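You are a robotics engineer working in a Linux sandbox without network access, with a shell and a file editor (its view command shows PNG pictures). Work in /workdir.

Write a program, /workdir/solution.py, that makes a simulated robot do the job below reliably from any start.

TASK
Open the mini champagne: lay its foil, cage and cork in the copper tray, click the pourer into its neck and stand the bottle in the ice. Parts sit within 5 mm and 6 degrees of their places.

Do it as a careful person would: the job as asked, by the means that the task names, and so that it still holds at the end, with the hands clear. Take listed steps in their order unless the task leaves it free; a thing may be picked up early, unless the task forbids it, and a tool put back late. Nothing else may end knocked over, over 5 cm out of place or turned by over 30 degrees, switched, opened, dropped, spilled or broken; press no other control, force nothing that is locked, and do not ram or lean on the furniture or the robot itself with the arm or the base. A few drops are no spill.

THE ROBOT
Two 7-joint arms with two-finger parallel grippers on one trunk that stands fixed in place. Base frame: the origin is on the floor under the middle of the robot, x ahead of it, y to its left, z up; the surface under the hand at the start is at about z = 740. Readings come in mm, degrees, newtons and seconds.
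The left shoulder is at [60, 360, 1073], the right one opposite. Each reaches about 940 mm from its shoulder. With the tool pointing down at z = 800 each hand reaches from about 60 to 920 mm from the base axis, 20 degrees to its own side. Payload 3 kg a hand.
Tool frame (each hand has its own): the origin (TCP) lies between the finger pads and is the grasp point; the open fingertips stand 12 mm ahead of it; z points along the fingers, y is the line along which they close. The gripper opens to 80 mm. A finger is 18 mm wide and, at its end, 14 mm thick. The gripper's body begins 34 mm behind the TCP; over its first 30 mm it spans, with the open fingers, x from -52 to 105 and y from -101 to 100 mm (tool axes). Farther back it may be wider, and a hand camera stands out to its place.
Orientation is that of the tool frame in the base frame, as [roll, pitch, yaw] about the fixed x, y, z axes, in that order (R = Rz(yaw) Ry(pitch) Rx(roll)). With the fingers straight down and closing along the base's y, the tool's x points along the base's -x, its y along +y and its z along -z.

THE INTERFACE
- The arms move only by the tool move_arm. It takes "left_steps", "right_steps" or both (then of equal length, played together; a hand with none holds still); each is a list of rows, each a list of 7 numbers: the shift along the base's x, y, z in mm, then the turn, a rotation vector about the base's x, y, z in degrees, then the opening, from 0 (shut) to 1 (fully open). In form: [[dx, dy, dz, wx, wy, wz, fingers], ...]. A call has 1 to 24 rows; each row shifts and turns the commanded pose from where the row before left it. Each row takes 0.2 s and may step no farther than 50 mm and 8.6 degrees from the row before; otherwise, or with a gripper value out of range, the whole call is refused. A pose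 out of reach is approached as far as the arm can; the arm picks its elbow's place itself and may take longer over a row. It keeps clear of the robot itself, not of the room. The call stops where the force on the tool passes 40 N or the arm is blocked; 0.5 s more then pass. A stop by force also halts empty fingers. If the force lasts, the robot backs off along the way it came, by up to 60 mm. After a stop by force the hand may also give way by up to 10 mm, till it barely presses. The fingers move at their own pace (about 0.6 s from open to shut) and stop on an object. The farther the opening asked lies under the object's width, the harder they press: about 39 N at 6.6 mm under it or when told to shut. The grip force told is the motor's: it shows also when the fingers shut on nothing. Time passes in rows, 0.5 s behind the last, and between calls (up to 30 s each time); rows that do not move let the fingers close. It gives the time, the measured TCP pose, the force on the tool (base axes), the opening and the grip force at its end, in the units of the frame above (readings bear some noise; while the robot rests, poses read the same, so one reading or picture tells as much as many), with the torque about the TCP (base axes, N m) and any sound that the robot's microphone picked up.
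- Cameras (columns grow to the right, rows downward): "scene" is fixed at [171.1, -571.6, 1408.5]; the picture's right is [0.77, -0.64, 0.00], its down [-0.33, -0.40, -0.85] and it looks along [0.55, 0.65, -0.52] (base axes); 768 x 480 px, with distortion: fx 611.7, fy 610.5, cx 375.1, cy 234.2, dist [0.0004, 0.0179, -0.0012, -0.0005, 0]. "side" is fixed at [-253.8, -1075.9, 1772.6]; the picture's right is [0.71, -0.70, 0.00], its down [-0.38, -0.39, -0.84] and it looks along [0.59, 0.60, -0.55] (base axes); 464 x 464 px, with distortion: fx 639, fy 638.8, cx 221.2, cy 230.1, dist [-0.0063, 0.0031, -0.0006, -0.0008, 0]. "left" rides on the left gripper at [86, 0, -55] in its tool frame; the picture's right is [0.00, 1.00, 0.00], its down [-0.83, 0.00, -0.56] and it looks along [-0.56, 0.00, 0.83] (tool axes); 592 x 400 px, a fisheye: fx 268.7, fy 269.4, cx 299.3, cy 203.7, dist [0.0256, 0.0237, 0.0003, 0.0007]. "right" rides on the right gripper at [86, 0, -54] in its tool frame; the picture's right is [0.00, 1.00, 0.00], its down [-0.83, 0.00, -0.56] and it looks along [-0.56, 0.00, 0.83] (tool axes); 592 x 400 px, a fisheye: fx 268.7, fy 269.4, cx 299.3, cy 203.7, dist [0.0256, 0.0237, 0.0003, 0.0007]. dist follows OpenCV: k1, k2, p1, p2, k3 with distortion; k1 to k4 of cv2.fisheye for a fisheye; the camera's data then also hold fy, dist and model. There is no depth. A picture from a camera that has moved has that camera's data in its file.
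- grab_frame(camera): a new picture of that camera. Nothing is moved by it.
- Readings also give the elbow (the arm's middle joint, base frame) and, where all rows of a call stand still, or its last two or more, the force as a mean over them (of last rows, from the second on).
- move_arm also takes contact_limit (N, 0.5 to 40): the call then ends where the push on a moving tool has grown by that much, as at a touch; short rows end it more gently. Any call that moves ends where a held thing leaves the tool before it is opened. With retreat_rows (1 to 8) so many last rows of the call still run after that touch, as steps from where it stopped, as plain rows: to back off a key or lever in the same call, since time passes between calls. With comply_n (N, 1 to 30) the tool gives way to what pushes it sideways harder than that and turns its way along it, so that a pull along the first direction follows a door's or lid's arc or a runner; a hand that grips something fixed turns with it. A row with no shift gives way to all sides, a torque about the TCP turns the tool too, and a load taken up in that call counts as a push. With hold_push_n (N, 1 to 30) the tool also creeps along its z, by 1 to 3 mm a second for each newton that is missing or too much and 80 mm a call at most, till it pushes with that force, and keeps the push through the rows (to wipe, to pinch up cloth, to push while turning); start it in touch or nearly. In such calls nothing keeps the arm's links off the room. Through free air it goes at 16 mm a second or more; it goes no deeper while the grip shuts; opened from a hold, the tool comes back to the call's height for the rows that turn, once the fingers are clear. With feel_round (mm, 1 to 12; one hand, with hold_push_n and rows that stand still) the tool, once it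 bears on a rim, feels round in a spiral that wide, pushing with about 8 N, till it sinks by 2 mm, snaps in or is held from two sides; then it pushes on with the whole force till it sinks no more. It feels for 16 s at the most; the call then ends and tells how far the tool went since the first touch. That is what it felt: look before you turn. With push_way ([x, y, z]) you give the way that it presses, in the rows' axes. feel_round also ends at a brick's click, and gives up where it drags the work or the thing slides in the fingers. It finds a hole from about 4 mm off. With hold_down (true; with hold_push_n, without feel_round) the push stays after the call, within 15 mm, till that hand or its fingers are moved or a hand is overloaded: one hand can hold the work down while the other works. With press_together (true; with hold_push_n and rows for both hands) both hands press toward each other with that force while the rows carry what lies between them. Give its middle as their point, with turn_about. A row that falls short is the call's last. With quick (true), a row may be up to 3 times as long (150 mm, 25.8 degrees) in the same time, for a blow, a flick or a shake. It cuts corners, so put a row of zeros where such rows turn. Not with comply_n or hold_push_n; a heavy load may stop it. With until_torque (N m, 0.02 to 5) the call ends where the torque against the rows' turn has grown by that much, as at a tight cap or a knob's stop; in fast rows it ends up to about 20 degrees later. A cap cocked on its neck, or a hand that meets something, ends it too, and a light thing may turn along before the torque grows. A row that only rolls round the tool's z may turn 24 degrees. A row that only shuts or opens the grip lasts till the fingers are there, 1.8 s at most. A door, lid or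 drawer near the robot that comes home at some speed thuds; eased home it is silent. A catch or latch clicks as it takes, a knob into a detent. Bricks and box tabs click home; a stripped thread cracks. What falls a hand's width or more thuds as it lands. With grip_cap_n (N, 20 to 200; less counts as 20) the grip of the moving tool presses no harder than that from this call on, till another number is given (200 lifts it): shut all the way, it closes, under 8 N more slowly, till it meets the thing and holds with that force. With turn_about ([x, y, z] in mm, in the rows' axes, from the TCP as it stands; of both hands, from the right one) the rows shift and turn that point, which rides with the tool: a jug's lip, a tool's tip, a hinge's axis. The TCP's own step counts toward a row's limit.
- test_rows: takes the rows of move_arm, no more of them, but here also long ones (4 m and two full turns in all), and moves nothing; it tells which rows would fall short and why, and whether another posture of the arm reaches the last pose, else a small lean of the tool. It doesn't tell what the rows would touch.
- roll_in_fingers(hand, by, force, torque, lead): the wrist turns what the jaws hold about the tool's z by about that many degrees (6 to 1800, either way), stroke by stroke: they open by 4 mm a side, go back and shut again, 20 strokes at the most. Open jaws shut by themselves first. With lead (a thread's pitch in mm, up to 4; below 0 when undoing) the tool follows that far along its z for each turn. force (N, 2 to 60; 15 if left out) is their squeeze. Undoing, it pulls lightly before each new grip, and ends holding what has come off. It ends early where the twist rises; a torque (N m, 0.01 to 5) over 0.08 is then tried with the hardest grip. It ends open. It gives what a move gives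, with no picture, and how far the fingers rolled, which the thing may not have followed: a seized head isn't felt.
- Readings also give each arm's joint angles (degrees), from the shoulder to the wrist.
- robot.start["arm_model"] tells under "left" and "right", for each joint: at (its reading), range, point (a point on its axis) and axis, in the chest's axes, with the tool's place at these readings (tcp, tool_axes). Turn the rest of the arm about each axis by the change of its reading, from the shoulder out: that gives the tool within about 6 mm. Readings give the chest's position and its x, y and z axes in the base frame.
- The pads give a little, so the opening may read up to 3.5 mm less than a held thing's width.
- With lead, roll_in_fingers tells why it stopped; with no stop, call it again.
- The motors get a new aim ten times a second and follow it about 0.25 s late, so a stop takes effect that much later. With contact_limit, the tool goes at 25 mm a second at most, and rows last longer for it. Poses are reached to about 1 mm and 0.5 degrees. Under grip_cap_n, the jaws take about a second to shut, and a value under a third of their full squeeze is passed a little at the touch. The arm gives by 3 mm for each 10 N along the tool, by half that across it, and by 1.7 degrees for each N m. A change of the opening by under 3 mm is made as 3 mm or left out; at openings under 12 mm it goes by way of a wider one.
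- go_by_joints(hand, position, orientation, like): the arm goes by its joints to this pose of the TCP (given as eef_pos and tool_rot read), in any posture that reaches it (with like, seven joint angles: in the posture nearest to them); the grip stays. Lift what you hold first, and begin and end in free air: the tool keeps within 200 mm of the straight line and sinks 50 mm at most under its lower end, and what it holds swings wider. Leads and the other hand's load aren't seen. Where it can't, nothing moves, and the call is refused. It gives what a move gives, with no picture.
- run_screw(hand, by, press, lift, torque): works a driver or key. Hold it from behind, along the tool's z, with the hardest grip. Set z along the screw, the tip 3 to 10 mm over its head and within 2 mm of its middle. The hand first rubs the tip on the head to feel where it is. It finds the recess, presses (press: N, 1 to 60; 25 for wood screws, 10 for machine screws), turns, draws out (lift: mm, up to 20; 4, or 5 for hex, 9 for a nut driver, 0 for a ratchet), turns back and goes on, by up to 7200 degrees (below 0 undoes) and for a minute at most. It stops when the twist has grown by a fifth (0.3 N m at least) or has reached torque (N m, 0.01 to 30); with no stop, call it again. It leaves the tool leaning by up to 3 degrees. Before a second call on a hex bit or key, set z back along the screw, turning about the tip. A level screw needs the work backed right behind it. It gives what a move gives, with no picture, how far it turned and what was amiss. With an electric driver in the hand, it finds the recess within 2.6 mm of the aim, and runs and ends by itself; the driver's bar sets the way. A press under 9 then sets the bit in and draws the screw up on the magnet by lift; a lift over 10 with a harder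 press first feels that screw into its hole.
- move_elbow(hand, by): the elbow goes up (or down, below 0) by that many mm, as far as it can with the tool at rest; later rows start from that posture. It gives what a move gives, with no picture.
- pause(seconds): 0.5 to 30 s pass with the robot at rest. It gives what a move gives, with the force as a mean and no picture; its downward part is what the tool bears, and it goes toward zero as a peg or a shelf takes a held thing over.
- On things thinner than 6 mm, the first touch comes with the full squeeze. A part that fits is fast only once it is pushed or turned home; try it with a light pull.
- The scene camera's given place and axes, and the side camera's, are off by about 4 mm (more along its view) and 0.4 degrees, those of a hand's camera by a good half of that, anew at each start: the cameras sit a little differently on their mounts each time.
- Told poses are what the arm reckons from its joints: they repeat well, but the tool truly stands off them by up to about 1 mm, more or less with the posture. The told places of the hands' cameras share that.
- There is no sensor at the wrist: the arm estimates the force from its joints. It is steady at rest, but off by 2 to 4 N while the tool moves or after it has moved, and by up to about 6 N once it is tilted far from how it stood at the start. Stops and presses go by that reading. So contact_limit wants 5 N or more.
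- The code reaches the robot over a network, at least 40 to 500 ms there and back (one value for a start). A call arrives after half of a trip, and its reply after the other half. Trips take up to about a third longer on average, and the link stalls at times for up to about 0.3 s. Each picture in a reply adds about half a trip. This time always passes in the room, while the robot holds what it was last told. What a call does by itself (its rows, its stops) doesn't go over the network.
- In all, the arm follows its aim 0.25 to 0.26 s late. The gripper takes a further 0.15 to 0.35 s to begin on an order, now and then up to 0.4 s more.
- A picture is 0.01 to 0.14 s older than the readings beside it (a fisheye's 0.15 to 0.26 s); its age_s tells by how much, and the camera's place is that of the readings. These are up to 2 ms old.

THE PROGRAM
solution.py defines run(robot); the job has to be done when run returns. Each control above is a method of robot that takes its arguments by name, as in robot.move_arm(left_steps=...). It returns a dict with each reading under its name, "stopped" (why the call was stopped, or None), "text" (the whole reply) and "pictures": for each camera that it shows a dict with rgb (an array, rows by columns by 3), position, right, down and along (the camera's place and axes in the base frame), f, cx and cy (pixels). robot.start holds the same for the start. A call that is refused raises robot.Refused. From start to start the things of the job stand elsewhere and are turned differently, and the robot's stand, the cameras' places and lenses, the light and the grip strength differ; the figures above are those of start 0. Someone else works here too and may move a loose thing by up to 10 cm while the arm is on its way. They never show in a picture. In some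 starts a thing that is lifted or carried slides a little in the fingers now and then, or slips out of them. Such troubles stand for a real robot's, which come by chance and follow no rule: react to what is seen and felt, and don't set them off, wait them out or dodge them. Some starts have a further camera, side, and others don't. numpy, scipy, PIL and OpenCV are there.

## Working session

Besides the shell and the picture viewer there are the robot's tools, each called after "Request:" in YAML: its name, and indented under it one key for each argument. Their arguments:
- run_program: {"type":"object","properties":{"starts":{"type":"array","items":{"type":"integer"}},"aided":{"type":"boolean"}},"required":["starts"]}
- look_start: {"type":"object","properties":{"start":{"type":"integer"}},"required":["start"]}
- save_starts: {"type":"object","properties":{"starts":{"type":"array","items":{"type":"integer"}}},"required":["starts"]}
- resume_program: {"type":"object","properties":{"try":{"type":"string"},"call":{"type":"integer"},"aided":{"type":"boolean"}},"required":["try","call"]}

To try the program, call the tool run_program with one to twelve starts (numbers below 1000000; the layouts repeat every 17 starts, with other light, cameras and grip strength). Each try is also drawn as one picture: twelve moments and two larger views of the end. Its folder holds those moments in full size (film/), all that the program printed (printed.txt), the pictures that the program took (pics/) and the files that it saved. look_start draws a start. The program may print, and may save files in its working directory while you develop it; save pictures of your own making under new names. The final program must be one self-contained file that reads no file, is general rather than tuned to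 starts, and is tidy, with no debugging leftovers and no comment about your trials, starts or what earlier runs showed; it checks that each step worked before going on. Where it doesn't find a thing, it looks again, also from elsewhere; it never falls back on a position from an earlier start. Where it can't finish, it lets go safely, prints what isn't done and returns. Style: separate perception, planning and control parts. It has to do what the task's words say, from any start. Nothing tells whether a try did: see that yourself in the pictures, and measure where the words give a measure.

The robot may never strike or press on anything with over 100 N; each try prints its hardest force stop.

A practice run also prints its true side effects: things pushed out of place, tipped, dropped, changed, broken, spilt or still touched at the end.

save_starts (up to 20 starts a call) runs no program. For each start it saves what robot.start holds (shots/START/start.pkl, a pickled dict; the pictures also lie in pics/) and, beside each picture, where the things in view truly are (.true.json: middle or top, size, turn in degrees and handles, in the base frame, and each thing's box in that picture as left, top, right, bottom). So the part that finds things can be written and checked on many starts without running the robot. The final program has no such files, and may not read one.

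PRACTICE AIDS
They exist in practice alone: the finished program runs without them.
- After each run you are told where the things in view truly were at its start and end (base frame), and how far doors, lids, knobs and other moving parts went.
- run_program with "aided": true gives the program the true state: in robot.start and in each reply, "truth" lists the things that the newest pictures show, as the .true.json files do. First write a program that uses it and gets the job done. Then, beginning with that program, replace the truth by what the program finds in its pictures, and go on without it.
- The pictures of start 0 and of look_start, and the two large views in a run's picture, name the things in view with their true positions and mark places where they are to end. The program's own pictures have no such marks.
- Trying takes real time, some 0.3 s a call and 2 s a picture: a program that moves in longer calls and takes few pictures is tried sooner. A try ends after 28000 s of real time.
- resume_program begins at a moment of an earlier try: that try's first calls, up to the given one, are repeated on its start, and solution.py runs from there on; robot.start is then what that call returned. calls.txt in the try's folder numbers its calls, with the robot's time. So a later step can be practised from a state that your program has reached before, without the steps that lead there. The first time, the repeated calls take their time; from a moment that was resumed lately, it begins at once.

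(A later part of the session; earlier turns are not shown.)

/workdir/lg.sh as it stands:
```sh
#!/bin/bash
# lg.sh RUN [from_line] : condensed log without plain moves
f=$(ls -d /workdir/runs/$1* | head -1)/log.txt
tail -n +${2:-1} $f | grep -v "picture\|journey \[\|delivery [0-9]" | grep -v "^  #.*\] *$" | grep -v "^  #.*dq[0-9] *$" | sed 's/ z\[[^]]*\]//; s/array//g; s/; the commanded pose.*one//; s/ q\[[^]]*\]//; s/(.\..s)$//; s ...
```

```bash
cd /workdir; cat src/d_plan.py | sed -n 1,420p
```

```text
# ======================================================================================
# Planning
# ======================================================================================

LEAST_GAP = 2.5         # between the hand and anything that it is not to touch
ROOMY_GAP = 14.0        # more room than this gains nothing
SWING_GAP = 30.0        # while the arm swings by its joints
BERTHS = 113.0, 78.0    # the robot keeps the centres of a wrist and a flange this far from the balls that cover the other arm
FAR = 35.0              # distances are not worked out beyond this
SLIDE = 20.0            # a load may slide down in the fingers by this much, and then touches early
HOVER = SLIDE + 5       # so it is carried at least this high
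ROW_SHIFT, ROW_TURN = 35.0, 7.0
TRAY_SHIFT, TRAY_TURN = 42.0, 23.0      # by which the tray may be slid; it then still counts as in its place
SPINS = Pose(axes=about(UP, HEADINGS))

# No camera watches the room beside the robot, so the arms stay out of it. There is least room on
# the left, where the elbow is therefore carried inside its shoulder.
SIDES = [box((160, 375, 1360), (1500, 1500, 2500)), box((140, 425, 900), (400, 1500, 1360)),
         box((-900, 525, 0), (1500, 1500, 2500)), box((-900, -1500, 0), (1500, -780, 2500))]
ELBOW_SWING = {'left': 0.4, 'right': 0.0}     # sine of its angle off the vertical


class NoWay(Exception):
    """No motion was found that is in reach and clear of everything."""


class Arm:
    """Kinematics of one arm, for stacks of joint angles."""

    def __init__(self, start, side):
        model = start['arm_model'][side]
        chest = Pose(start['chest position'], np.array(start['chest axes']).T)
        self.side = side
        self.zero = np.array(model['at'])
        self.low, self.high = np.array(model['range']).T
        self.points = chest.place(np.array(model['point']))
        self.axes = unit(np.array(model['axis']) @ chest.axes.T)
        self.tool = chest @ Pose(model['tcp'], Rotation.from_matrix(np.array(model['tool_axes']).T).as_matrix())
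        self.shoulder = self.points[0]
        self.column = drum(122, TABLE, self.shoulder[2] + 70).moved(Pose(self.shoulder * (1, 1, 0)))
        self.inward = -np.sign(self.shoulder[1])
        self.cross = np.cross(np.eye(3), self.axes[:, None])
        self.swing = ELBOW_SWING[side]
        self.shunned = []   # postures at which the arm was stopped, or to which it would not go

    def forward(self, joints):
        """The tool's pose, and a point and the axis of each joint."""
        angle = np.radians(joints - self.zero)[..., None, None]
        spins = np.eye(3) + np.sin(angle) * self.cross + (1 - np.cos(angle)) * (self.cross @ self.cross)
        shifts = self.points - (spins @ self.points[..., None])[..., 0]
        rot, at = np.eye(3), np.zeros(3)
        points, axes = [], []
        for i in range(7):
            at, rot = at + (rot @ shifts[..., i, :, None])[..., 0], rot @ spins[..., i, :, :]
            points.append(at + rot @ self.points[i])
            axes.append(rot @ self.axes[i])
        return Pose(at, rot) @ self.tool, np.stack(points, -2), np.stack(axes, -2)

    def approach(self, joints, goal, rounds, swing=None):
        """Joint angles that put the tool at `goal`, and by how far they miss it."""
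        for _ in range(rounds):
            tool, points, axes = self.forward(joints)
            miss = np.concatenate([goal.at - tool.at, 3.5 * turn_of(goal.axes @ np.swapaxes(tool.axes, -1, -2))], -1)
            slopes = np.concatenate([np.cross(axes, tool.at[..., None, :] - points), 200 * axes], -1)
            inverse = slopes @ np.linalg.inv(np.swapaxes(slopes, -1, -2) @ slopes + 30 * np.eye(6))
            step = (inverse @ miss[..., None])[..., 0]
            if swing is not None:
                elbow, wrist = points[..., 3, :] - self.shoulder, unit(points[..., 5, :] - self.shoulder)
                inward = self.inward * unit(np.cross(UP, wrist))
                pull = np.sum(np.cross(axes, elbow[..., None, :]) * inward[..., None, :], -1) * (np.arange(7) < 3)
                pull = pull - (inverse @ (np.swapaxes(slopes, -1, -2) @ pull[..., None]))[..., 0]
                lack = swing * np.linalg.norm(np.cross(elbow, wrist), axis=-1) - np.sum(elbow * inward, -1)
                step = step + pull * (lack / (np.sum(pull * pull, -1) + 5000))[..., None]
            step = np.degrees(step)
            joints = joints + step * 20 / np.maximum(np.abs(step).max(-1, keepdims=True), 20)
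            joints = np.clip(joints, self.low, self.high)
        return joints, np.linalg.norm(miss, axis=-1)

    def near(self, joints, goal):
        """The posture for a goal that is nearest to the given one, with the elbow in its usual place."""
        return self.approach(self.approach(joints, goal, 22, self.swing)[0], goal, 4)[0]

    def solve(self, goals):
        """A natural posture for each goal, and its strain (infinite if out of reach)."""
        joints = np.tile([70 * self.swing, 35, -70 * self.swing, 100, 0, 60, 0], (len(goals), 1))
        now = self.forward(joints[0])[0]
        swing = wrap(bearing(goals.at - 200 * goals.z - self.shoulder) - bearing(now.at - self.shoulder))
        joints[:, 0] += swing * self.axes[0, 2]
        now, _, axes = self.forward(joints)
        middle = (self.low[6] + self.high[6]) / 2
        roll = np.sum(turn_of(goals.axes @ np.swapaxes(now.axes, -1, -2)) * axes[:, 6], -1)
        joints[:, 6] = middle + 0.8 * wrap(roll - middle)
        joints, miss = self.approach(self.near(joints, goals), goals, 1)
        return joints, np.where(miss < 1, self.strain(joints), np.inf)

    def track(self, joints, path):
        """The postures that rows along `path` lead to, and the worst strain among them."""
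        postures, worst = [], 0.0
        for goal in path:
            reached, miss = self.approach(joints, goal, 4)
            worst = max(worst, self.strain(reached))
            if miss > 1.5 or np.abs(reached - joints).max() > 25 or worst == np.inf:
                return None, np.inf
            postures.append(joints := reached)
        return np.array(postures), worst

    def strain(self, joints):
        """Zero for an easy posture; grows near the joints' ends, at full stretch and near shunned postures."""
        low, high = self.low.copy(), self.high.copy()
        low[3], high[5] = 28.0, 150.0
        room = np.minimum(joints - low, high - joints)
        doubt = sum(2 * ramp(np.abs(joints - posture).max(-1), 30, 5) for posture in self.shunned)
        return np.where(room.min(-1) < 7, np.inf, np.sum(np.maximum(1 - room / 28, 0) ** 2, -1) + doubt)

    def links(self, joints):
        """Balls that cover the arm from the elbow to the wrist: centres and radii."""
        tool, points, axes = self.forward(joints)
        elbow, wrist, along, across = points[..., 3, :], points[..., 5, :], axes[..., 4, :], axes[..., 5, :]
        back = along * np.sign(np.sum(along * (elbow - wrist), -1, keepdims=True))
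        balls = [(elbow + 58 * axes[..., 3, :], 60), (elbow - 58 * axes[..., 3, :], 60),
                 (points[..., 2, :] * 0.8 + self.shoulder * 0.2, 65), (wrist + 300 * back, 65), (wrist + 215 * back, 62),
                 (wrist + 150 * back - 70 * across, 45), (wrist + 80 * back - 80 * across, 45),
                 (wrist - 70 * across, 60), (wrist, 58), (tool.at - 215 * tool.z, 52)]
        return np.stack([centre for centre, _ in balls], -2), np.array([radius for _, radius in balls], float)

    def solids(self, joints, width):
        balls = [ball(*pair) for pair in zip(*self.links(joints))]
        return hand_solids(self.forward(joints)[0], width) + balls + [self.column]


def clearance(solids, tools, skin, floor=TABLE - 1.5):
    """The least distance from the solids and the table to points that ride with each of the tool poses."""
    points = tools.place(skin)
    low, high = points.min(1), points.max(1)
    least = np.minimum(low[:, 2] - floor, FAR)
    for solid in solids:
        bottom, top = solid.bounds()
        near = (np.maximum(low - top, bottom - high).max(1) < least) & (least > 0)
        if near.any():
            least[near] = np.minimum(least[near], solid.distance(points[near]).min(1))
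    return least


BODY_SKIN = np.concatenate([solid.skin(9 if solid.bounds()[1][2] > -60 else 15) for solid in HAND_BODY])
BODY_SKIN = BODY_SKIN[np.min([solid.distance(BODY_SKIN) for solid in HAND_BODY], axis=0) > -0.5]
FINGER_ROOM = 5.0       # fingers need less room than the rest: they work next to things


@cache
def finger_skin(width):
    return np.concatenate([solid.skin(9) for solid in fingers(width)])


def hand_gap(solids, tools, width):
    """How much room the hand has at each of these poses."""
    if len(tools) > 200:
        return np.concatenate([hand_gap(solids, tools[i:i + 200], width) for i in range(0, len(tools), 200)])
    finger_gap = clearance(solids, tools, finger_skin(width))
    return np.minimum(clearance(solids, tools, BODY_SKIN), finger_gap + FINGER_ROOM * (finger_gap >= LEAST_GAP))


def crowding(gap):
    return np.where(gap < LEAST_GAP, np.inf, 2 * np.maximum(1 - gap / ROOMY_GAP, 0) ** 2)


def sweep(a, b, long_way=False, shift=ROW_SHIFT, angle=ROW_TURN):
    """Poses from a to b that turn about the vertical and tilt about the closing line."""
    spin = wrap(bearing(b.axes[:, 1]) - bearing(a.axes[:, 1]))
    spin -= 360 * np.sign(spin) * long_way
    rest = turn_of((about(UP, spin) @ a.axes).T @ b.axes)
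    rows = max(np.linalg.norm(b.at - a.at) / shift, (abs(spin) + np.linalg.norm(rest)) / angle)
    if rows < 1e-4:
        return []
    share = np.linspace(0, 1, int(np.ceil(rows)) + 1)[1:]
    return list(Pose(a.at + np.outer(share, b.at - a.at), about(UP, share * spin) @ a.axes @ turn(np.outer(share, rest))))


def at_least(pose, height):
    return pose.shifted(UP * max(height - pose.at[2], 0))


def backed(tool, by):
    return tool.shifted(-by * tool.z)


@dataclass(frozen=True)
class Grip:
    """How a thing is taken and carried."""
    spots: tuple        # height on its axis and offset of the TCP towards the hand, the best first
    opening: float
    squeezes: tuple     # the next is used when the fingers have slid off
    lift: float         # how far it is raised before it is carried off
    standoff: float = 50.0
    tilts: tuple = tuple(np.arange(-180, 180, 7.5))
    spin_costs: tuple = (0.0,) * len(HEADINGS)      # for each of SPINS about the thing's axis
    light: bool = False     # the thing is squeezed only to loosen it, and is then carried in a light grip
    slide_off: float = 0.0  # how far the open fingers rise before they back off, lest a pad that clings drag the thing along

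    @cache
    def holds(self, shape):
        """The poses that the thing may have in the tool's frame, and the cost of each."""
        poses, costs = [], []
        for rank, (height, offset) in enumerate(self.spots):
            for tilt in self.tilts:
                grasp = Pose((-offset * np.sign(tilt), 0, height), hand_frame(0, tilt))[None]
                pads = grasp.place(finger_skin(width_across(shape, height)))[0]
                fits = np.min(level_distance(pads, 0) - np.interp(pads[:, 2], shape.heights, shape.radii, 0, 0)) > -1
                gap = clearance(shape.solids, grasp, BODY_SKIN, -np.inf)[0]
                if fits and gap > LEAST_GAP and (20 < abs(tilt) < 160 or not offset):
                    poses.append(grasp.inverse())
                    costs.append(0.1 * rank + crowding(2 * gap) / 4)
        return join(poses), np.array(costs)


def width_across(shape, height):
    return 2 * shape.radius_at(height + np.linspace(-7, 7, 8)).max()


def fits_between(width, reading):
    """Whether fingers with this reading may be holding something of this width."""
    return -4.5 < reading - width < 2.5


GENTLE, FIRM = (20, 26, 32, 200), (200,)
OFF_THE_WIRES = tuple(np.interp(np.abs(HEADINGS % 90 - 45), (5, 15, 25, 35), (8, 3, 0.2, 0)))     # a wire digs into a pad and sticks
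GRIPS = {FOIL: Grip(((33, 0), (28, 0)), 54, GENTLE, 64, light=True),
         CAGE: Grip(((29, 0), (29, 4)), 47, FIRM, 56, spin_costs=OFF_THE_WIRES),
         CORK: Grip(((32, 0), (32, 4), (28, 0), (2, 0), (2, 9), (-3, 0)), 42, FIRM, 42),
         POURER: Grip(((38, 0), (28, 3)), 43, FIRM, 46),
         BOTTLE: Grip(((166, 0),), 54, FIRM, HOVER, standoff=70)}
BODY_GRIP = Grip(((83, 1),), FULL_OPENING, FIRM, HOVER, standoff=75, tilts=(-90,), slide_off=35)
WALL_GRIP = Grip(((80, 46),), 52, FIRM, 0, standoff=110, tilts=(-30, -15, 0, 15, 30))     # across the bucket's wall and the ice


@dataclass
class Load:
    """A thing in the hand."""
    shape: Round
    held: Pose      # in the tool's frame
    grip: Grip
    base: Round = None      # what it was taken off

    def gap(self, solids, tools):
        heights = np.linspace(0, self.shape.length, 3 + int(self.shape.length // 12))
        rings = np.concatenate([RING[::5] * self.shape.radius_at(h) + UP * h for h in heights])
        sunk = join([tools, tools.shifted(-SLIDE / 2 * UP)])
        return clearance(solids, sunk, self.held.place(rings), floor=TABLE - ROOMY_GAP)

    def solids(self, tool):
        return [solid.moved(tool @ self.held) for solid in self.shape.solids]

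    def slid(self, width):
        """The load as it must have slid along its axis for the fingers to be this far apart."""
        gripped = self.held.inverse().at[2]
        fitting = [h for h in (gripped, *np.arange(self.shape.length)) if fits_between(width_across(self.shape, h), width)]
        height = min(fitting, key=lambda h: abs(h - gripped), default=gripped)
        return replace(self, held=self.held @ Pose(UP * (gripped - height)))


@dataclass(eq=False)
class Goal:
    """The poses at which a thing may be put, in the frame of the thing `anchor` (or of the robot)."""
    places: Pose
    costs: np.ndarray   # for each place, and for each of SPINS by which the thing is turned off it
    rise: float         # from how far above it the thing is lowered
    anchor: object = None
    leans: tuple = ()   # ways in which it may be let go leaning: angles across and along the closing line


@dataclass
class Transfer:
    """How a thing is taken for the way to a goal."""
    load: Load
    goal: Goal
    pick: Pose
    posture: np.ndarray     # of the arm as it waits and looks before the pick
    cost: float


def travel(first, last):
    """The cost of going from one posture to another; a wrist that has to flip over makes it dear."""
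    return np.sum(((last - first) / (300, 300, 300, 300, 150, 300, 280)) ** 2, -1)


def leant(tools, shape, places, lean):
    """Tool poses that tip a standing thing over the edge of its lower end."""
    along = unit(tools.axes[..., 1] * (1, 1, 0))
    way = unit(lean[0] * np.cross(along, UP) + lean[1] * along)
    end = 0 if places.flat().z[0, 2] > 0 else -1
    pivot = places.at + places.z * shape.heights[end] + shape.radii[end] * way
    return Pose(pivot, turn(np.cross(UP, way) * np.hypot(*lean))) @ tools.shifted(-pivot)


class Planner:
    """Finds motions for one arm among the given solids."""

    def __init__(self, arm, solids, frames=None):
        self.arm, self.solids, self.frames = arm, solids + [arm.column], frames or {}

    def places(self, goal):
        return self.frames.get(goal.anchor, Pose()) @ goal.places

    def arm_gap(self, postures):
        centres, radii = self.arm.links(postures)
        gaps = [centres[..., 2] - TABLE] + [solid.distance(centres) for solid in self.solids]
        berths = [(solid.distance(centres[..., -2:, :]) - BERTHS).min(-1) for solid in self.solids if solid.pad]
        return np.min([(np.min(gaps, axis=0) - radii).min(-1), *berths], axis=0)

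    def outreach(self, postures):
        """How deep the arm reaches into the room at the robot's sides."""
        centres, radii = self.arm.links(postures)
        return np.max([radii - side.distance(centres) for side in SIDES], axis=(0, -1))

    def rate(self, tools, width):
        """The cost of each tool pose, and a posture for it."""
        cost, postures = np.full(len(tools), np.inf), np.zeros((len(tools), 7))
        free = np.linalg.norm(backed(tools, 207).at - self.arm.shoulder, axis=1) < 820
        if free.any():
            cost[free] = crowding(hand_gap(self.solids, tools[free], width))
        free = np.isfinite(cost)
        if free.any():
            postures[free], strain = self.arm.solve(tools[free])
            cost[free] += strain + crowding(self.arm_gap(postures[free]) / 2)
            cost[free] += crowding(LEAST_GAP - self.outreach(postures[free]) / 4)
        return cost, postures

    def follow(self, joints, path, width, load=None, spare=0.0):
        """The cost of a path from this posture, and the posture at its end."""
        if not path:
            return 0.0, joints
        postures, cost = self.arm.track(joints, path)
        if postures is None:
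            return np.inf, None
        tools = join(path)
        gap = min(hand_gap(self.solids, tools, width).min(), self.arm_gap(postures).min() / 2)
        if load:
            gap = min(gap, load.gap(self.solids, tools).min())
        if self.outreach(postures).max() > max(self.outreach(joints), 0):
            return np.inf, None
        return cost + crowding(gap - spare), postures[-1]

    def route(self, joints, start, goal, width, load=None):
        """The lowest good way through the air: its cost, its poses and the posture at its end."""
        best = np.inf, None, None
        spin = wrap(bearing(goal.axes[:, 1]) - bearing(start.axes[:, 1]))
        low, high = sorted((start.at[2], goal.at[2]))
        for long_way in (False, True)[:1 + (abs(spin) > 50)]:
            for height in (low, (low + high) / 2, high, high + 40, high + 100, high + 170):
                a, b = at_least(start, height), at_least(goal, height)
                path = sweep(start, a) + sweep(a, b, long_way) + sweep(b, goal)
                cost, posture = self.follow(joints, path, width, load, spare=1.5)
                cost += (height - low) / 400 + long_way * 0.3
                if cost < best[0]:
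                    best = cost, path, posture
                if best[0] < (height - low) / 400 + 0.5:
                    return best
        return best

    def swing_clear(self, joints, goal, width):
        """Whether the arm can go straight by its joints from one posture to the other."""
        if self.arm.strain(goal) >= 2:
            return False
        postures = np.linspace(joints, goal, 3 + int(np.abs(goal - joints).max() / 4))
        tools, outreach = self.arm.forward(postures)[0], self.outreach(postures)
        straight = np.linspace(tools.at[0], tools.at[-1], len(postures))
        return (np.linalg.norm(tools.at - straight, axis=1).max() < 170 and tools.at[:, 2].min() > straight[:, 2].min() - 35
                and outreach.max() < max(outreach[0] + 1, 0)
                and self.arm_gap(postures).min() > SWING_GAP and hand_gap(self.solids, tools, width).min() > SWING_GAP)

    def swings(self, first, last, width, choices):
        """Postures by which the arm can swing from one posture to the other, or None; so many stops between are tried."""
        if self.swing_clear(first, last, width):
            return [last]
        chance = np.random.default_rng(0)
        stops = first + chance.uniform(-0.1, 1.1, (1500, 1)) * (last - first) + chance.normal(0, (30, 15, 8, 15, 20, 15, 15), (1500, 7))
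        stops += chance.normal(0, 25, (1500, 1)) * (1, 0, -1, 0, 0, 0, 0)
        stops = stops[np.isfinite(self.arm.strain(stops)) & (self.outreach(stops) < max(self.outreach(first), 0))]
        stops = stops[np.argsort(np.linalg.norm(stops - first, axis=1) + np.linalg.norm(stops - last, axis=1))]
        early, late = [], []
        for stop in stops[:choices]:
            leaves, arrives = self.swing_clear(first, stop, width), self.swing_clear(stop, last, width)
            if leaves and arrives:
                return [stop, last]
            for a, b in [(stop, b) for b in late[:8] if leaves] + [(a, stop) for a in early[:8] if arrives]:
                if self.swing_clear(a, b, width):
                    return [a, b, last]
            early += [stop] * int(leaves)
            late += [stop] * int(arrives)

    def ways_out(self, joints, width):
        """Paths from this posture into free air, each with the posture at its end."""
        tool = self.arm.forward(joints)[0]
        home = unit((self.arm.shoulder - tool.at) * (1, 1, 0))
        for height, back in ((220, 0), (280, 0), (280, 70), (160, 0), (340, 70), (220, 100), (340, 150), (280, -70), (0, 0)):
            high = at_least(tool, TABLE + height)
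            end = high.shifted(back * home)
            if hand_gap(self.solids, end[None], width)[0] > SWING_GAP:
                for path in (sweep(tool, high) + sweep(high, end), sweep(tool, end)):
                    cost, posture = self.follow(joints, path, width)
                    if cost < np.inf and self.arm_gap(posture) > SWING_GAP:
                        yield path, posture
                        break

    def retreat(self, joints, width):
        """The short straight path that takes an empty hand into the freest air."""
        tool, best = self.arm.forward(joints)[0], (-np.inf, [])
        for way in unit(lattice(*[(-1, 0, 1)] * 3)):
            path = sweep(tool, tool.shifted(80 * way))
            cost, posture = self.follow(joints, path, width)
            if cost < np.inf:
                room = min(self.arm_gap(posture), 80) + 2 * hand_gap(self.solids, tool.shifted(80 * way)[None], width)[0]
                best = max(best, (room / 40 - cost - self.arm.strain(posture), path), key=lambda choice: choice[0])
        return best[1]

    def journey(self, joints, posture, width):
        """How an empty hand gets into a posture: legs that are lists of poses, or postures to swing to."""
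        if self.arm.swing and joints[1] < 1:
            # The elbow is behind the shoulder; it comes over the top while the arm is turned inward.
            stops = [np.array([*arm, 0, 70, joints[6]]) for arm in ((-15, -20, 78, 128), (77, 3, -5, 124))]
            if all(self.swing_clear(a, b, width) for a, b in zip([joints] + stops, stops)):
```

```bash
cd /workdir; cat src/d_plan.py | sed -n 420,700p
```

```text
            if all(self.swing_clear(a, b, width) for a, b in zip([joints] + stops, stops)):
                return stops + self.journey(stops[-1], posture, width)
        start, goal = self.arm.forward(joints)[0], self.arm.forward(posture)[0]
        cost, path, reached = self.route(joints, start, goal, width)
        if cost < 2.5 and np.abs(reached - posture).max() < (8 if self.arm.swing else 20):
            return [path]
        pairs = list(product(*[islice(self.ways_out(end, width), 3) for end in (joints, posture)]))
        for choices in (0, 500):
            for (leaving, first), (arriving, last) in pairs[::4] if choices else pairs:
                if stops := self.swings(first, last, width, choices):
                    return [leaving, *stops, arriving[-2::-1] + [goal]]
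        if path is None:
            raise NoWay(f'the {self.arm.side} arm has no clear way')
        return [path]

    def stations(self, tools, width):
        """Costs and postures for tool poses by thing, by spin about the thing's axis and by hold.

        Where the thing lies on its side, only the spins with a level closing line count.
        """
        slant = np.abs(tools.axes[..., 2, 1])
        level = (slant < slant.min(1, keepdims=True) + 0.02) & (tools.z[..., 2] < 0.05)
        costs, postures = np.full(level.shape, np.inf), np.zeros(level.shape + (7,))
        costs[level], postures[level] = self.rate(tools[level], width)
        costs += 0.5 * (1 + tools.z[..., 2])
        if self.arm.side == 'left':     # it comes from its own side and leaves the middle to the right arm
            costs += 3 * (1 - tools.z @ towards(-55))
        return costs, postures

    def pickings(self, things, held, grip):
        tools = things[:, None, None] @ SPINS[:, None] @ held.inverse()
        costs, postures = self.stations(tools, grip.opening)
        return tools, costs + np.array(grip.spin_costs)[:, None], postures

    def placings(self, shape, held, goal, width):
        """Tool poses, costs and postures at a goal, by place and lean, by spin and by hold; and the place of each."""
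        places = self.places(goal)[:, None, None]
        level = places @ SPINS[:, None] @ held.inverse()
        variants = [level] + [leant(level, shape, places, lean) for lean in goal.leans]
        tools = Pose(np.concatenate([v.at for v in variants]), np.concatenate([v.axes for v in variants]))
        leaning = np.repeat([0] + [0.2 + np.hypot(*lean) / 14 for lean in goal.leans], len(places))
        foot = (CAMERA.inverse() @ held).at - goal.rise * (tools.axes @ CAMERA.axes)[..., 2, :]
        unseen = angle_between(unit(foot), UP) > 42
        costs, postures = self.stations(tools, width)
        return tools, costs + leaning[:, None, None] + 1.5 * unseen, postures, np.tile(np.arange(len(places)), len(variants))

    def onward(self, shape, grip, things, goal):
        """For each pose of a thing and each of SPINS: the cost of bringing it from there to the goal."""
        held, hold_costs = grip.holds(shape)
        picking = self.pickings(things, held, grip)[1]
        usable, count = np.isfinite(picking).any((0, 1)), len(HEADINGS)
        if not usable.any():
            return np.full((len(things), count), np.inf)
        _, placing, _, sites = self.placings(shape, held[usable], goal, grip.opening)
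        after = np.array([np.min(placing + np.roll(goal.costs[sites], spin, 1)[..., None], (0, 1)) for spin in range(count)])
        picking = (picking + hold_costs)[..., usable]
        return np.array([np.min(np.roll(picking, -spin, 1) + after, (1, 2)) for spin in range(count)]).T

    def carriage(self, joints, start, place, load, rise):
        """The cost of carrying a load to a place and leaving it there, and the way to above that place."""
        width, above = load.grip.opening, place.shifted(rise * UP)
        cost, path, joints = self.route(joints, start, above, width, load)
        for leg in (sweep(above, place, shift=20), sweep(place, backed(place, load.grip.standoff), shift=20)):
            if cost < np.inf:
                more, joints = self.follow(joints, leg, width)
                cost = max(cost, more)
        return cost, path

    def transfer(self, shape, pose, grip, goal):
        """The best way to take a thing for this goal, or None."""
        held, hold_costs = grip.holds(shape)
        picks, pick_costs, postures = (a[0] for a in self.pickings(pose[None], held, grip))
        for hold in np.flatnonzero(np.isfinite(pick_costs).any(0)):
            shut = finger_skin(width_across(shape, held[hold].inverse().at[2]) - 3)
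            pick_costs[clearance(self.solids, picks[:, hold], shut) < 0, hold] = np.inf
        usable = np.flatnonzero(np.isfinite(pick_costs).any(0))
        if not len(usable):
            return None
        places, place_costs, end_postures, sites = self.placings(shape, held[usable], goal, grip.opening)
        spin, hold = np.nonzero(np.isfinite(pick_costs))
        site, end_spin, end_hold = np.nonzero(np.isfinite(place_costs))
        i, j = np.nonzero(hold[:, None] == usable[end_hold])
        picks, places = picks[spin, hold], places[site, end_spin, end_hold]
        costs = (pick_costs[spin, hold] + hold_costs[hold])[i] + place_costs[site, end_spin, end_hold][j]
        costs += travel(postures[spin, hold][i], end_postures[site, end_spin, end_hold][j])
        costs += goal.costs[sites[site[j]], end_spin[j] - spin[i]]
        best, tried = None, {}
        for k in np.argsort(costs)[:np.isfinite(costs).sum()]:
            if sum(tried.values()) >= 60 or (best and (costs[k] > best.cost - 0.3 or sum(tried.values()) >= 16)):
                break
            ends = ('pick', i[k]), ('place', j[k])
            if any(tried.get(end, 0) >= 2 for end in ends):
                continue
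            tried.update({end: tried.get(end, 0) + 1 for end in ends})
            pick, posture, load = picks[i[k]], postures[spin[i[k]], hold[i[k]]], Load(shape, held[hold[i[k]]], grip)
            lifted = pick.shifted(grip.lift * UP)
            reach_cost, waiting = self.follow(posture, sweep(pick, backed(pick, grip.standoff), shift=17), grip.opening)
            lift_cost, raised = self.follow(posture, sweep(pick, lifted), grip.opening)
            if reach_cost + lift_cost < np.inf:
                cost = costs[k] + max(reach_cost, lift_cost, self.carriage(raised, lifted, places[j[k]], load, goal.rise)[0]) / 2
                if cost < (best.cost if best else np.inf):
                    best = Transfer(replace(load, held=pick.inverse() @ pose), goal, pick, waiting, cost)
        return best

    def delivery(self, joints, tool, load, goal):
        """Where the held thing is to be let go, in the goal's frame, and the way to above there."""
        places, costs, postures, sites = self.placings(load.shape, load.held[None], goal, load.grip.opening)
        places, costs = places.flat(), (costs + goal.costs[sites, :, None] + travel(joints, postures)).ravel()
        best = np.inf, None, None
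        for k in np.argsort(costs)[:min(np.isfinite(costs).sum(), 14)]:
            if costs[k] < best[0] - 0.3:
                cost, path = self.carriage(joints, tool, places[k], load, goal.rise)
                best = min(best, (costs[k] + cost / 2, places[k] @ load.held, path), key=lambda way: way[0])
        if best[0] == np.inf:
            raise NoWay(f'there is no clear way to put down the {load.shape.name}')
        return self.frames.get(goal.anchor, Pose()).inverse() @ best[1], best[2]

    def sidesteps(self, joints, tool, load, steps):
        """The paths for those of the steps that the hand can make with its load."""
        paths = (sweep(tool, tool.shifted(step)) for step in steps)
        return (path for path in paths if self.follow(joints, path, load.grip.opening, load)[0] < np.inf)

    def tow(self, tray, place):
        """The best way to take the tray by its bucket for sliding it to another place, or None."""
        (height, radius), width = WALL_GRIP.spots[0], WALL_GRIP.opening
        headings, tilts, sides = lattice(HEADINGS, WALL_GRIP.tilts, (-90, 90)).T
        grasps = Pose(radius * towards(headings + sides) + (TRAY.bucket_x, 0, height), hand_frame(headings, tilts))
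        grasps = grasps[clearance(TRAY.solids, grasps, BODY_SKIN, -np.inf) > 2 * LEAST_GAP]
        picks, ends = tray @ grasps, place @ grasps
        (costs, postures), (end_costs, _) = self.rate(picks, width), self.rate(ends, width)
        # The fingers pass on little torque, so they should be on the line of the friction under the tray.
        start, end = (pose.place(TRAY.weight_centre[None])[0] for pose in (tray, place))
        arc = TRAY.bearing_radius * np.radians(wrap(place.yaw - tray.yaw))
        lever = (TRAY.bearing_radius * arc + np.cross(start - picks.at, end - start)[:, 2]) / np.hypot(level_distance(start, end), arc)
        costs += end_costs + (lever / 30) ** 2 + 1 + picks.z[:, 2]
        for k in np.argsort(costs)[:min(np.isfinite(costs).sum(), 30)]:
            rise, waiting = self.follow(postures[k], sweep(picks[k], backed(picks[k], WALL_GRIP.standoff)), width)
            slide, _ = self.follow(postures[k], sweep(picks[k], ends[k]) + sweep(ends[k], backed(ends[k], WALL_GRIP.standoff)), width)
            if rise + slide < np.inf:
                return Transfer(Load(TRAY, grasps[k].inverse(), WALL_GRIP), None, picks[k], waiting, costs[k])

    def lookout(self, target, distance, used, fronts):
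        """A posture from which the camera sees the target: from one of `fronts`, and away from the places already used."""
        headings, tilts = lattice(HEADINGS, (25, 10, -10, -35, -60)).T
        axes = hand_frame(headings, tilts) @ CAMERA.axes
        cameras = Pose(target - distance * axes[..., 2], axes)
        costs, postures = self.rate(cameras @ CAMERA.inverse(), FULL_OPENING)
        for solid in self.solids:
            costs += 3 * np.array([solid.entry(camera.at, camera.z) < distance - 30 for camera in cameras])
        for eye in used:
            costs += 2 * ramp(np.linalg.norm(cameras.at - eye, axis=1), distance / 2, 0)
        costs += (angle_between(-cameras.z[:, None], fronts).min(1) / 40) ** 2
        if costs.min() == np.inf:
            raise NoWay('there is no place to look from')
        return postures[costs.argmin()]


def spread_out(costs, count, apart):
    """The indices of the cheapest points of AREA that lie at least `apart` from each other."""
    costs, chosen = costs.copy(), []
    while len(chosen) < count and costs.min() < np.inf:
        chosen.append(costs.argmin())
        costs[level_distance(AREA, AREA[chosen[-1]]) < apart] = np.inf
    return np.array(chosen, int)


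def shortfall(value, wanted, scale):
    return np.maximum((wanted - value) / scale, 0) ** 2


def free_spin(places, costs, rise, anchor=None):
    return Goal(places, np.zeros((len(places), len(HEADINGS))) + np.reshape(costs, (-1, 1)), rise, anchor)


def filling_cost(arm, solids, tray):
    """How hard it is for an arm to put the parts into the tray at this pose; under 1 if it has many good ways for each."""
    planner, total = Planner(arm, solids + [solid.moved(tray) for solid in TRAY.solids], {TRAY: tray}), 0.0
    for part in PARTS:
        held, hold_costs = GRIPS[part].holds(part)
        steep = (IN_TRAY[part] @ held.inverse()).z[:, 2] < -0.6
        costs = planner.placings(part, held[steep], tray_goal(part, False), GRIPS[part].opening)[1] + hold_costs[steep]
        total += 1 / (0.05 + np.exp(-2 * costs).sum())
        planner.solids += [solid.moved(tray @ IN_TRAY[part]) for solid in part.solids]
    return total


def tray_in_reach(scene, arm):
    """Where the tray is to be slid, a little, so that the arm reaches the parts' places; None if it may stay."""
    tray, solids = scene.pose(TRAY), scene.solids(TRAY, BOTTLE, *PARTS)
    best = filling_cost(arm, solids, tray) - 1, None
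    if best[0] < 0:
        return None
    room, rim = scene.room(TRAY).reshape(len(AREA_X), -1), appearance_of(TRAY).track

    def gap(pose):
        cells = np.clip(np.rint((pose.place(rim) - AREA[0])[:, :2] / CELL).astype(int), 0, np.array(room.shape) - 1)
        return room[tuple(cells.T)].min()

    nearer = bearing(arm.shoulder - tray.at)
    for spin in np.linspace(-TRAY_TURN, TRAY_TURN, 5):
        places = (Pose(tray.at + share * TRAY_SHIFT * towards(nearer + aside), about(UP, spin) @ tray.axes)
                  for share in (1, 0.5) for aside in (0, -25, 25, -50, 50))
        for place in islice((place for place in places if gap(place) >= min(gap(tray), 20)), 1):
            cost = filling_cost(arm, solids, place) + 0.4 * abs(spin) / TRAY_TURN
            best = min(best, (cost, place), key=lambda way: way[0])
    return best[1]


def work_goal(scene, shoulder):
    """Where the bottle may be opened: in easy reach of the arm at `shoulder`, and out of that arm's ways."""
    reach = level_distance(AREA, shoulder)
    costs = shortfall(-reach, -690, 60) + shortfall(reach, 520, 60) + level_distance(AREA, scene.pose(BOTTLE).at) / 400
    for site in [scene.pose(POURER).at] + [(scene.pose(TRAY) @ place).at for place in IN_TRAY.values()]:
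        way = (site - shoulder) * (1, 1, 0)
        nearest = shoulder + np.outer(np.clip((AREA - shoulder) @ way / (way @ way), 0, 1), way)
        aside = level_distance(AREA, nearest) * np.sign(np.cross(way, AREA - shoulder)[:, 2])
        costs += shortfall(aside, 180, 60)
    room = scene.room(BOTTLE)
    costs += np.where(room < 45, np.inf, shortfall(room, 70, 30))
    spots = spread_out(costs, 16, 25)
    return free_spin(Pose(AREA[spots]), costs[spots], HOVER)


def staging_spots(scene, thing, near, shoulder, others):
    """Free spots of the table at which a thing may be set down to be taken in another way."""
    reach, room = level_distance(AREA, shoulder), scene.room(thing)
    costs = shortfall(-reach, -640, 60) + shortfall(reach, 500, 60) + level_distance(AREA, near) / 500
    costs += np.where(room < 50, np.inf, shortfall(room, 90, 40)) + shortfall(scene.clutter_distance(), 170, 50)
    costs += shortfall(np.min([solid.distance(AREA + 60 * UP) for solid in others], axis=0), 150, 50)
    in_place = thing is BOTTLE and room[level_distance(AREA, near).argmin()] > 35
    return [near * (1, 1, 0) + TABLE * UP] * int(in_place) + list(AREA[spread_out(costs, 3, 70)])


def rest_goal(shape, spots):
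    """Any way of putting a thing down at these spots."""
    ways = [np.eye(3)[None]] + [HEAD_DOWN[None], about(UP, HEADINGS) @ about(EY, 90)] * (shape in SMALL)
    return free_spin(join([shape.resting(spot, axes, TABLE) for spot in spots for axes in ways]), 0, HOVER)


def tray_goal(thing, keep_yaw):
    costs = np.where(HEADINGS == 0, 0, np.inf if keep_yaw else 0)[None]
    if thing is BOTTLE:
        return Goal(IN_TRAY[thing][None], costs, TRAY.bucket_top - TRAY.well_floor + HOVER, TRAY)
    return Goal(IN_TRAY[thing][None], costs, TRAY.bucket_top + 4, TRAY, tuple((0, lean) for lean in (-6, 6, -12, 12, -18, 18, -23, 23)))


NECK_GOAL = free_spin(Pose(UP * SEATS[POURER, BOTTLE])[None], 0, 42, BOTTLE)


def stopovers(planner, shape, pose, grip, goal, spots):
    """Goals on the table, standing or lying, from which a thing can be taken anew for its goal."""
    upright, lying = planner.places(goal).axes[0], about(UP, HEADINGS) @ about(EY, 90)
    for spot in spots:
        stand = goal
        if shape is not POURER:     # it cannot stand by itself
            standing = shape.resting(spot, upright[None], TABLE)
            stand = Goal(standing, planner.onward(shape, grip, standing, goal), HOVER)
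            if np.isinf(goal.costs).any():
                stand.costs += (wrap(HEADINGS) / 70) ** 2
            if pose.z @ upright[:, 2] < 0.7:
                stand.leans = tuple((lean, 0) for lean in (-8, 8, -16, 16, -23, 23))
            yield stand
        if shape in SMALL:
            settled = shape.resting(spot, about(UP, HEADINGS) @ about(EY, shape.tilts[0]), TABLE)
            yield free_spin(shape.resting(spot, lying, TABLE), planner.onward(shape, grip, settled, stand).min(1), HOVER)


def plan_transfer(planner, shape, pose, grip, goal, spots):
    """The next move that brings a thing towards its goal: directly, or by way of the table."""
    best = planner.transfer(shape, pose, grip, replace(goal, leans=()))
    if goal.leans and (best is None or best.cost > 1.5):
        best = planner.transfer(shape, pose, grip, goal) or best
    if best:
        return replace(best, goal=goal)
    transfers = (planner.transfer(shape, pose, grip, stop) for stop in stopovers(planner, shape, pose, grip, goal, spots))
    return next(filter(None, transfers), None)
```

```bash
cd /workdir; ./lg.sh 055_start116 | grep -n -i "cork\|Trying\|left the" | head -70 | cut -c1-190
```

```text
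33: approach cork cost 3.8 pick [576. 117.7 945.2] h31 t45 l-0 anchor None (21.2s)
35: #97 200s r 24 [ 582.2 -162.7 987.9] h113 t-38 l-0 F[-1.6 1.4 -0.9] w0.0/26 stopped in row 24 (right hand): the held thing left the tool heard: thud
36: carry raised Setback('the right arm was stopped: stopped in row 24 (right hand): the held thing left the tool') 
37: !! cork MOVED by [-1. -2. -1.] now [617. -50. 752.] yaw 162.0 tilt 76
38: confirm cork False 
39: find cork False 
40: find cork False 
41: find cork True [605.5 -64.1 748.4] y57.3 ERR [-2. -0.6 0.6] yaw -104.7 tilt 76.0/76 
42: approach raised NoWay('there is no way to take the cork') (23.7s)
53: confirm cork True [604.9 -63.9 748.4] y56.1 ERR [-2.3 -0.6 0.6] yaw -105.9 tilt 76.0/76 
56: misplacement cork 236.0 views 3 
57: find cork False 
58: find cork True [605.6 -63.6 748.4] y57.6 ERR [-2. -0. 0.6] yaw -104.4 tilt 76.0/76 
59: misplacement cork 236.8 views 2 
60: approach raised NoWay('there is no way to take the cork') (22.4s)
64: confirm cork True [605.4 -63.8 748.4] y57.4 ERR [-2.1 -0.4 0.6] yaw -104.6 tilt 76.0/76 
67: misplacement cork 236.6 views 3 
68: find cork False 
69: find cork True [605.5 -63.5 748.4] y57.7 ERR [-2.1 0.1 0.6] yaw -104.3 tilt 76.0/76 
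70: misplacement cork 237.0 views 2 
71: approach raised NoWay('there is no way to take the cork') (23.1s)
75: confirm cork True [605.4 -63.7 748.4] y57.2 ERR [-2.1 -0.3 0.6] yaw -104.8 tilt 76.0/76 
78: misplacement cork 236.7 views 3 
79: find cork False 
80: find cork True [606.1 -63.7 748.4] y60.2 ERR [-1.9 0.1 0.6] yaw -101.8 tilt 76.0/76 
81: misplacement cork 237.3 views 2 
111: confirm cork True [605.8 -63.8 748.4] y59.3 ERR [-1.9 -0.2 0.6] yaw -102.7 tilt 76.0/76 
114: misplacement cork 237.1 views 3 
115: find cork False 
116: find cork True [606. -63.8 748.4] y61.1 ERR [-2. -0. 0.6] yaw -100.9 tilt 76.0/76 
117: misplacement cork 237.4 views 2 
118: approach raised NoWay('there is no way to take the cork') (24.2s)
122: confirm cork True [606. -64. 748.4] y60.6 ERR [-1.9 -0.3 0.6] yaw -101.4 tilt 76.0/76 
125: misplacement cork 237.0 views 3 
126: find cork False 
127: find cork True [605.9 -63.7 748.4] y61.5 ERR [-1.9 0. 0.6] yaw -100.5 tilt 76.0/76 
128: misplacement cork 237.4 views 2 
129: approach raised NoWay('there is no way to take the cork') (23.4s)
133: confirm cork True [605.8 -63.8 748.4] y60.8 ERR [-1.9 -0.3 0.6] yaw -101.2 tilt 76.0/76 
136: misplacement cork 237.0 views 3 
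137: find cork False 
138: find cork True [605.9 -63.7 748.4] y59.8 ERR [-1.8 -0.1 0.6] yaw -102.2 tilt 76.0/76 
139: misplacement cork 237.2 views 2 
140:SCORE foil 1.3/z765/t0 cage 1.9/z761/t0 cork 232.7/z752/t76 bottle 2.6/z851/t0 yaws -1 2 pourer z962
```

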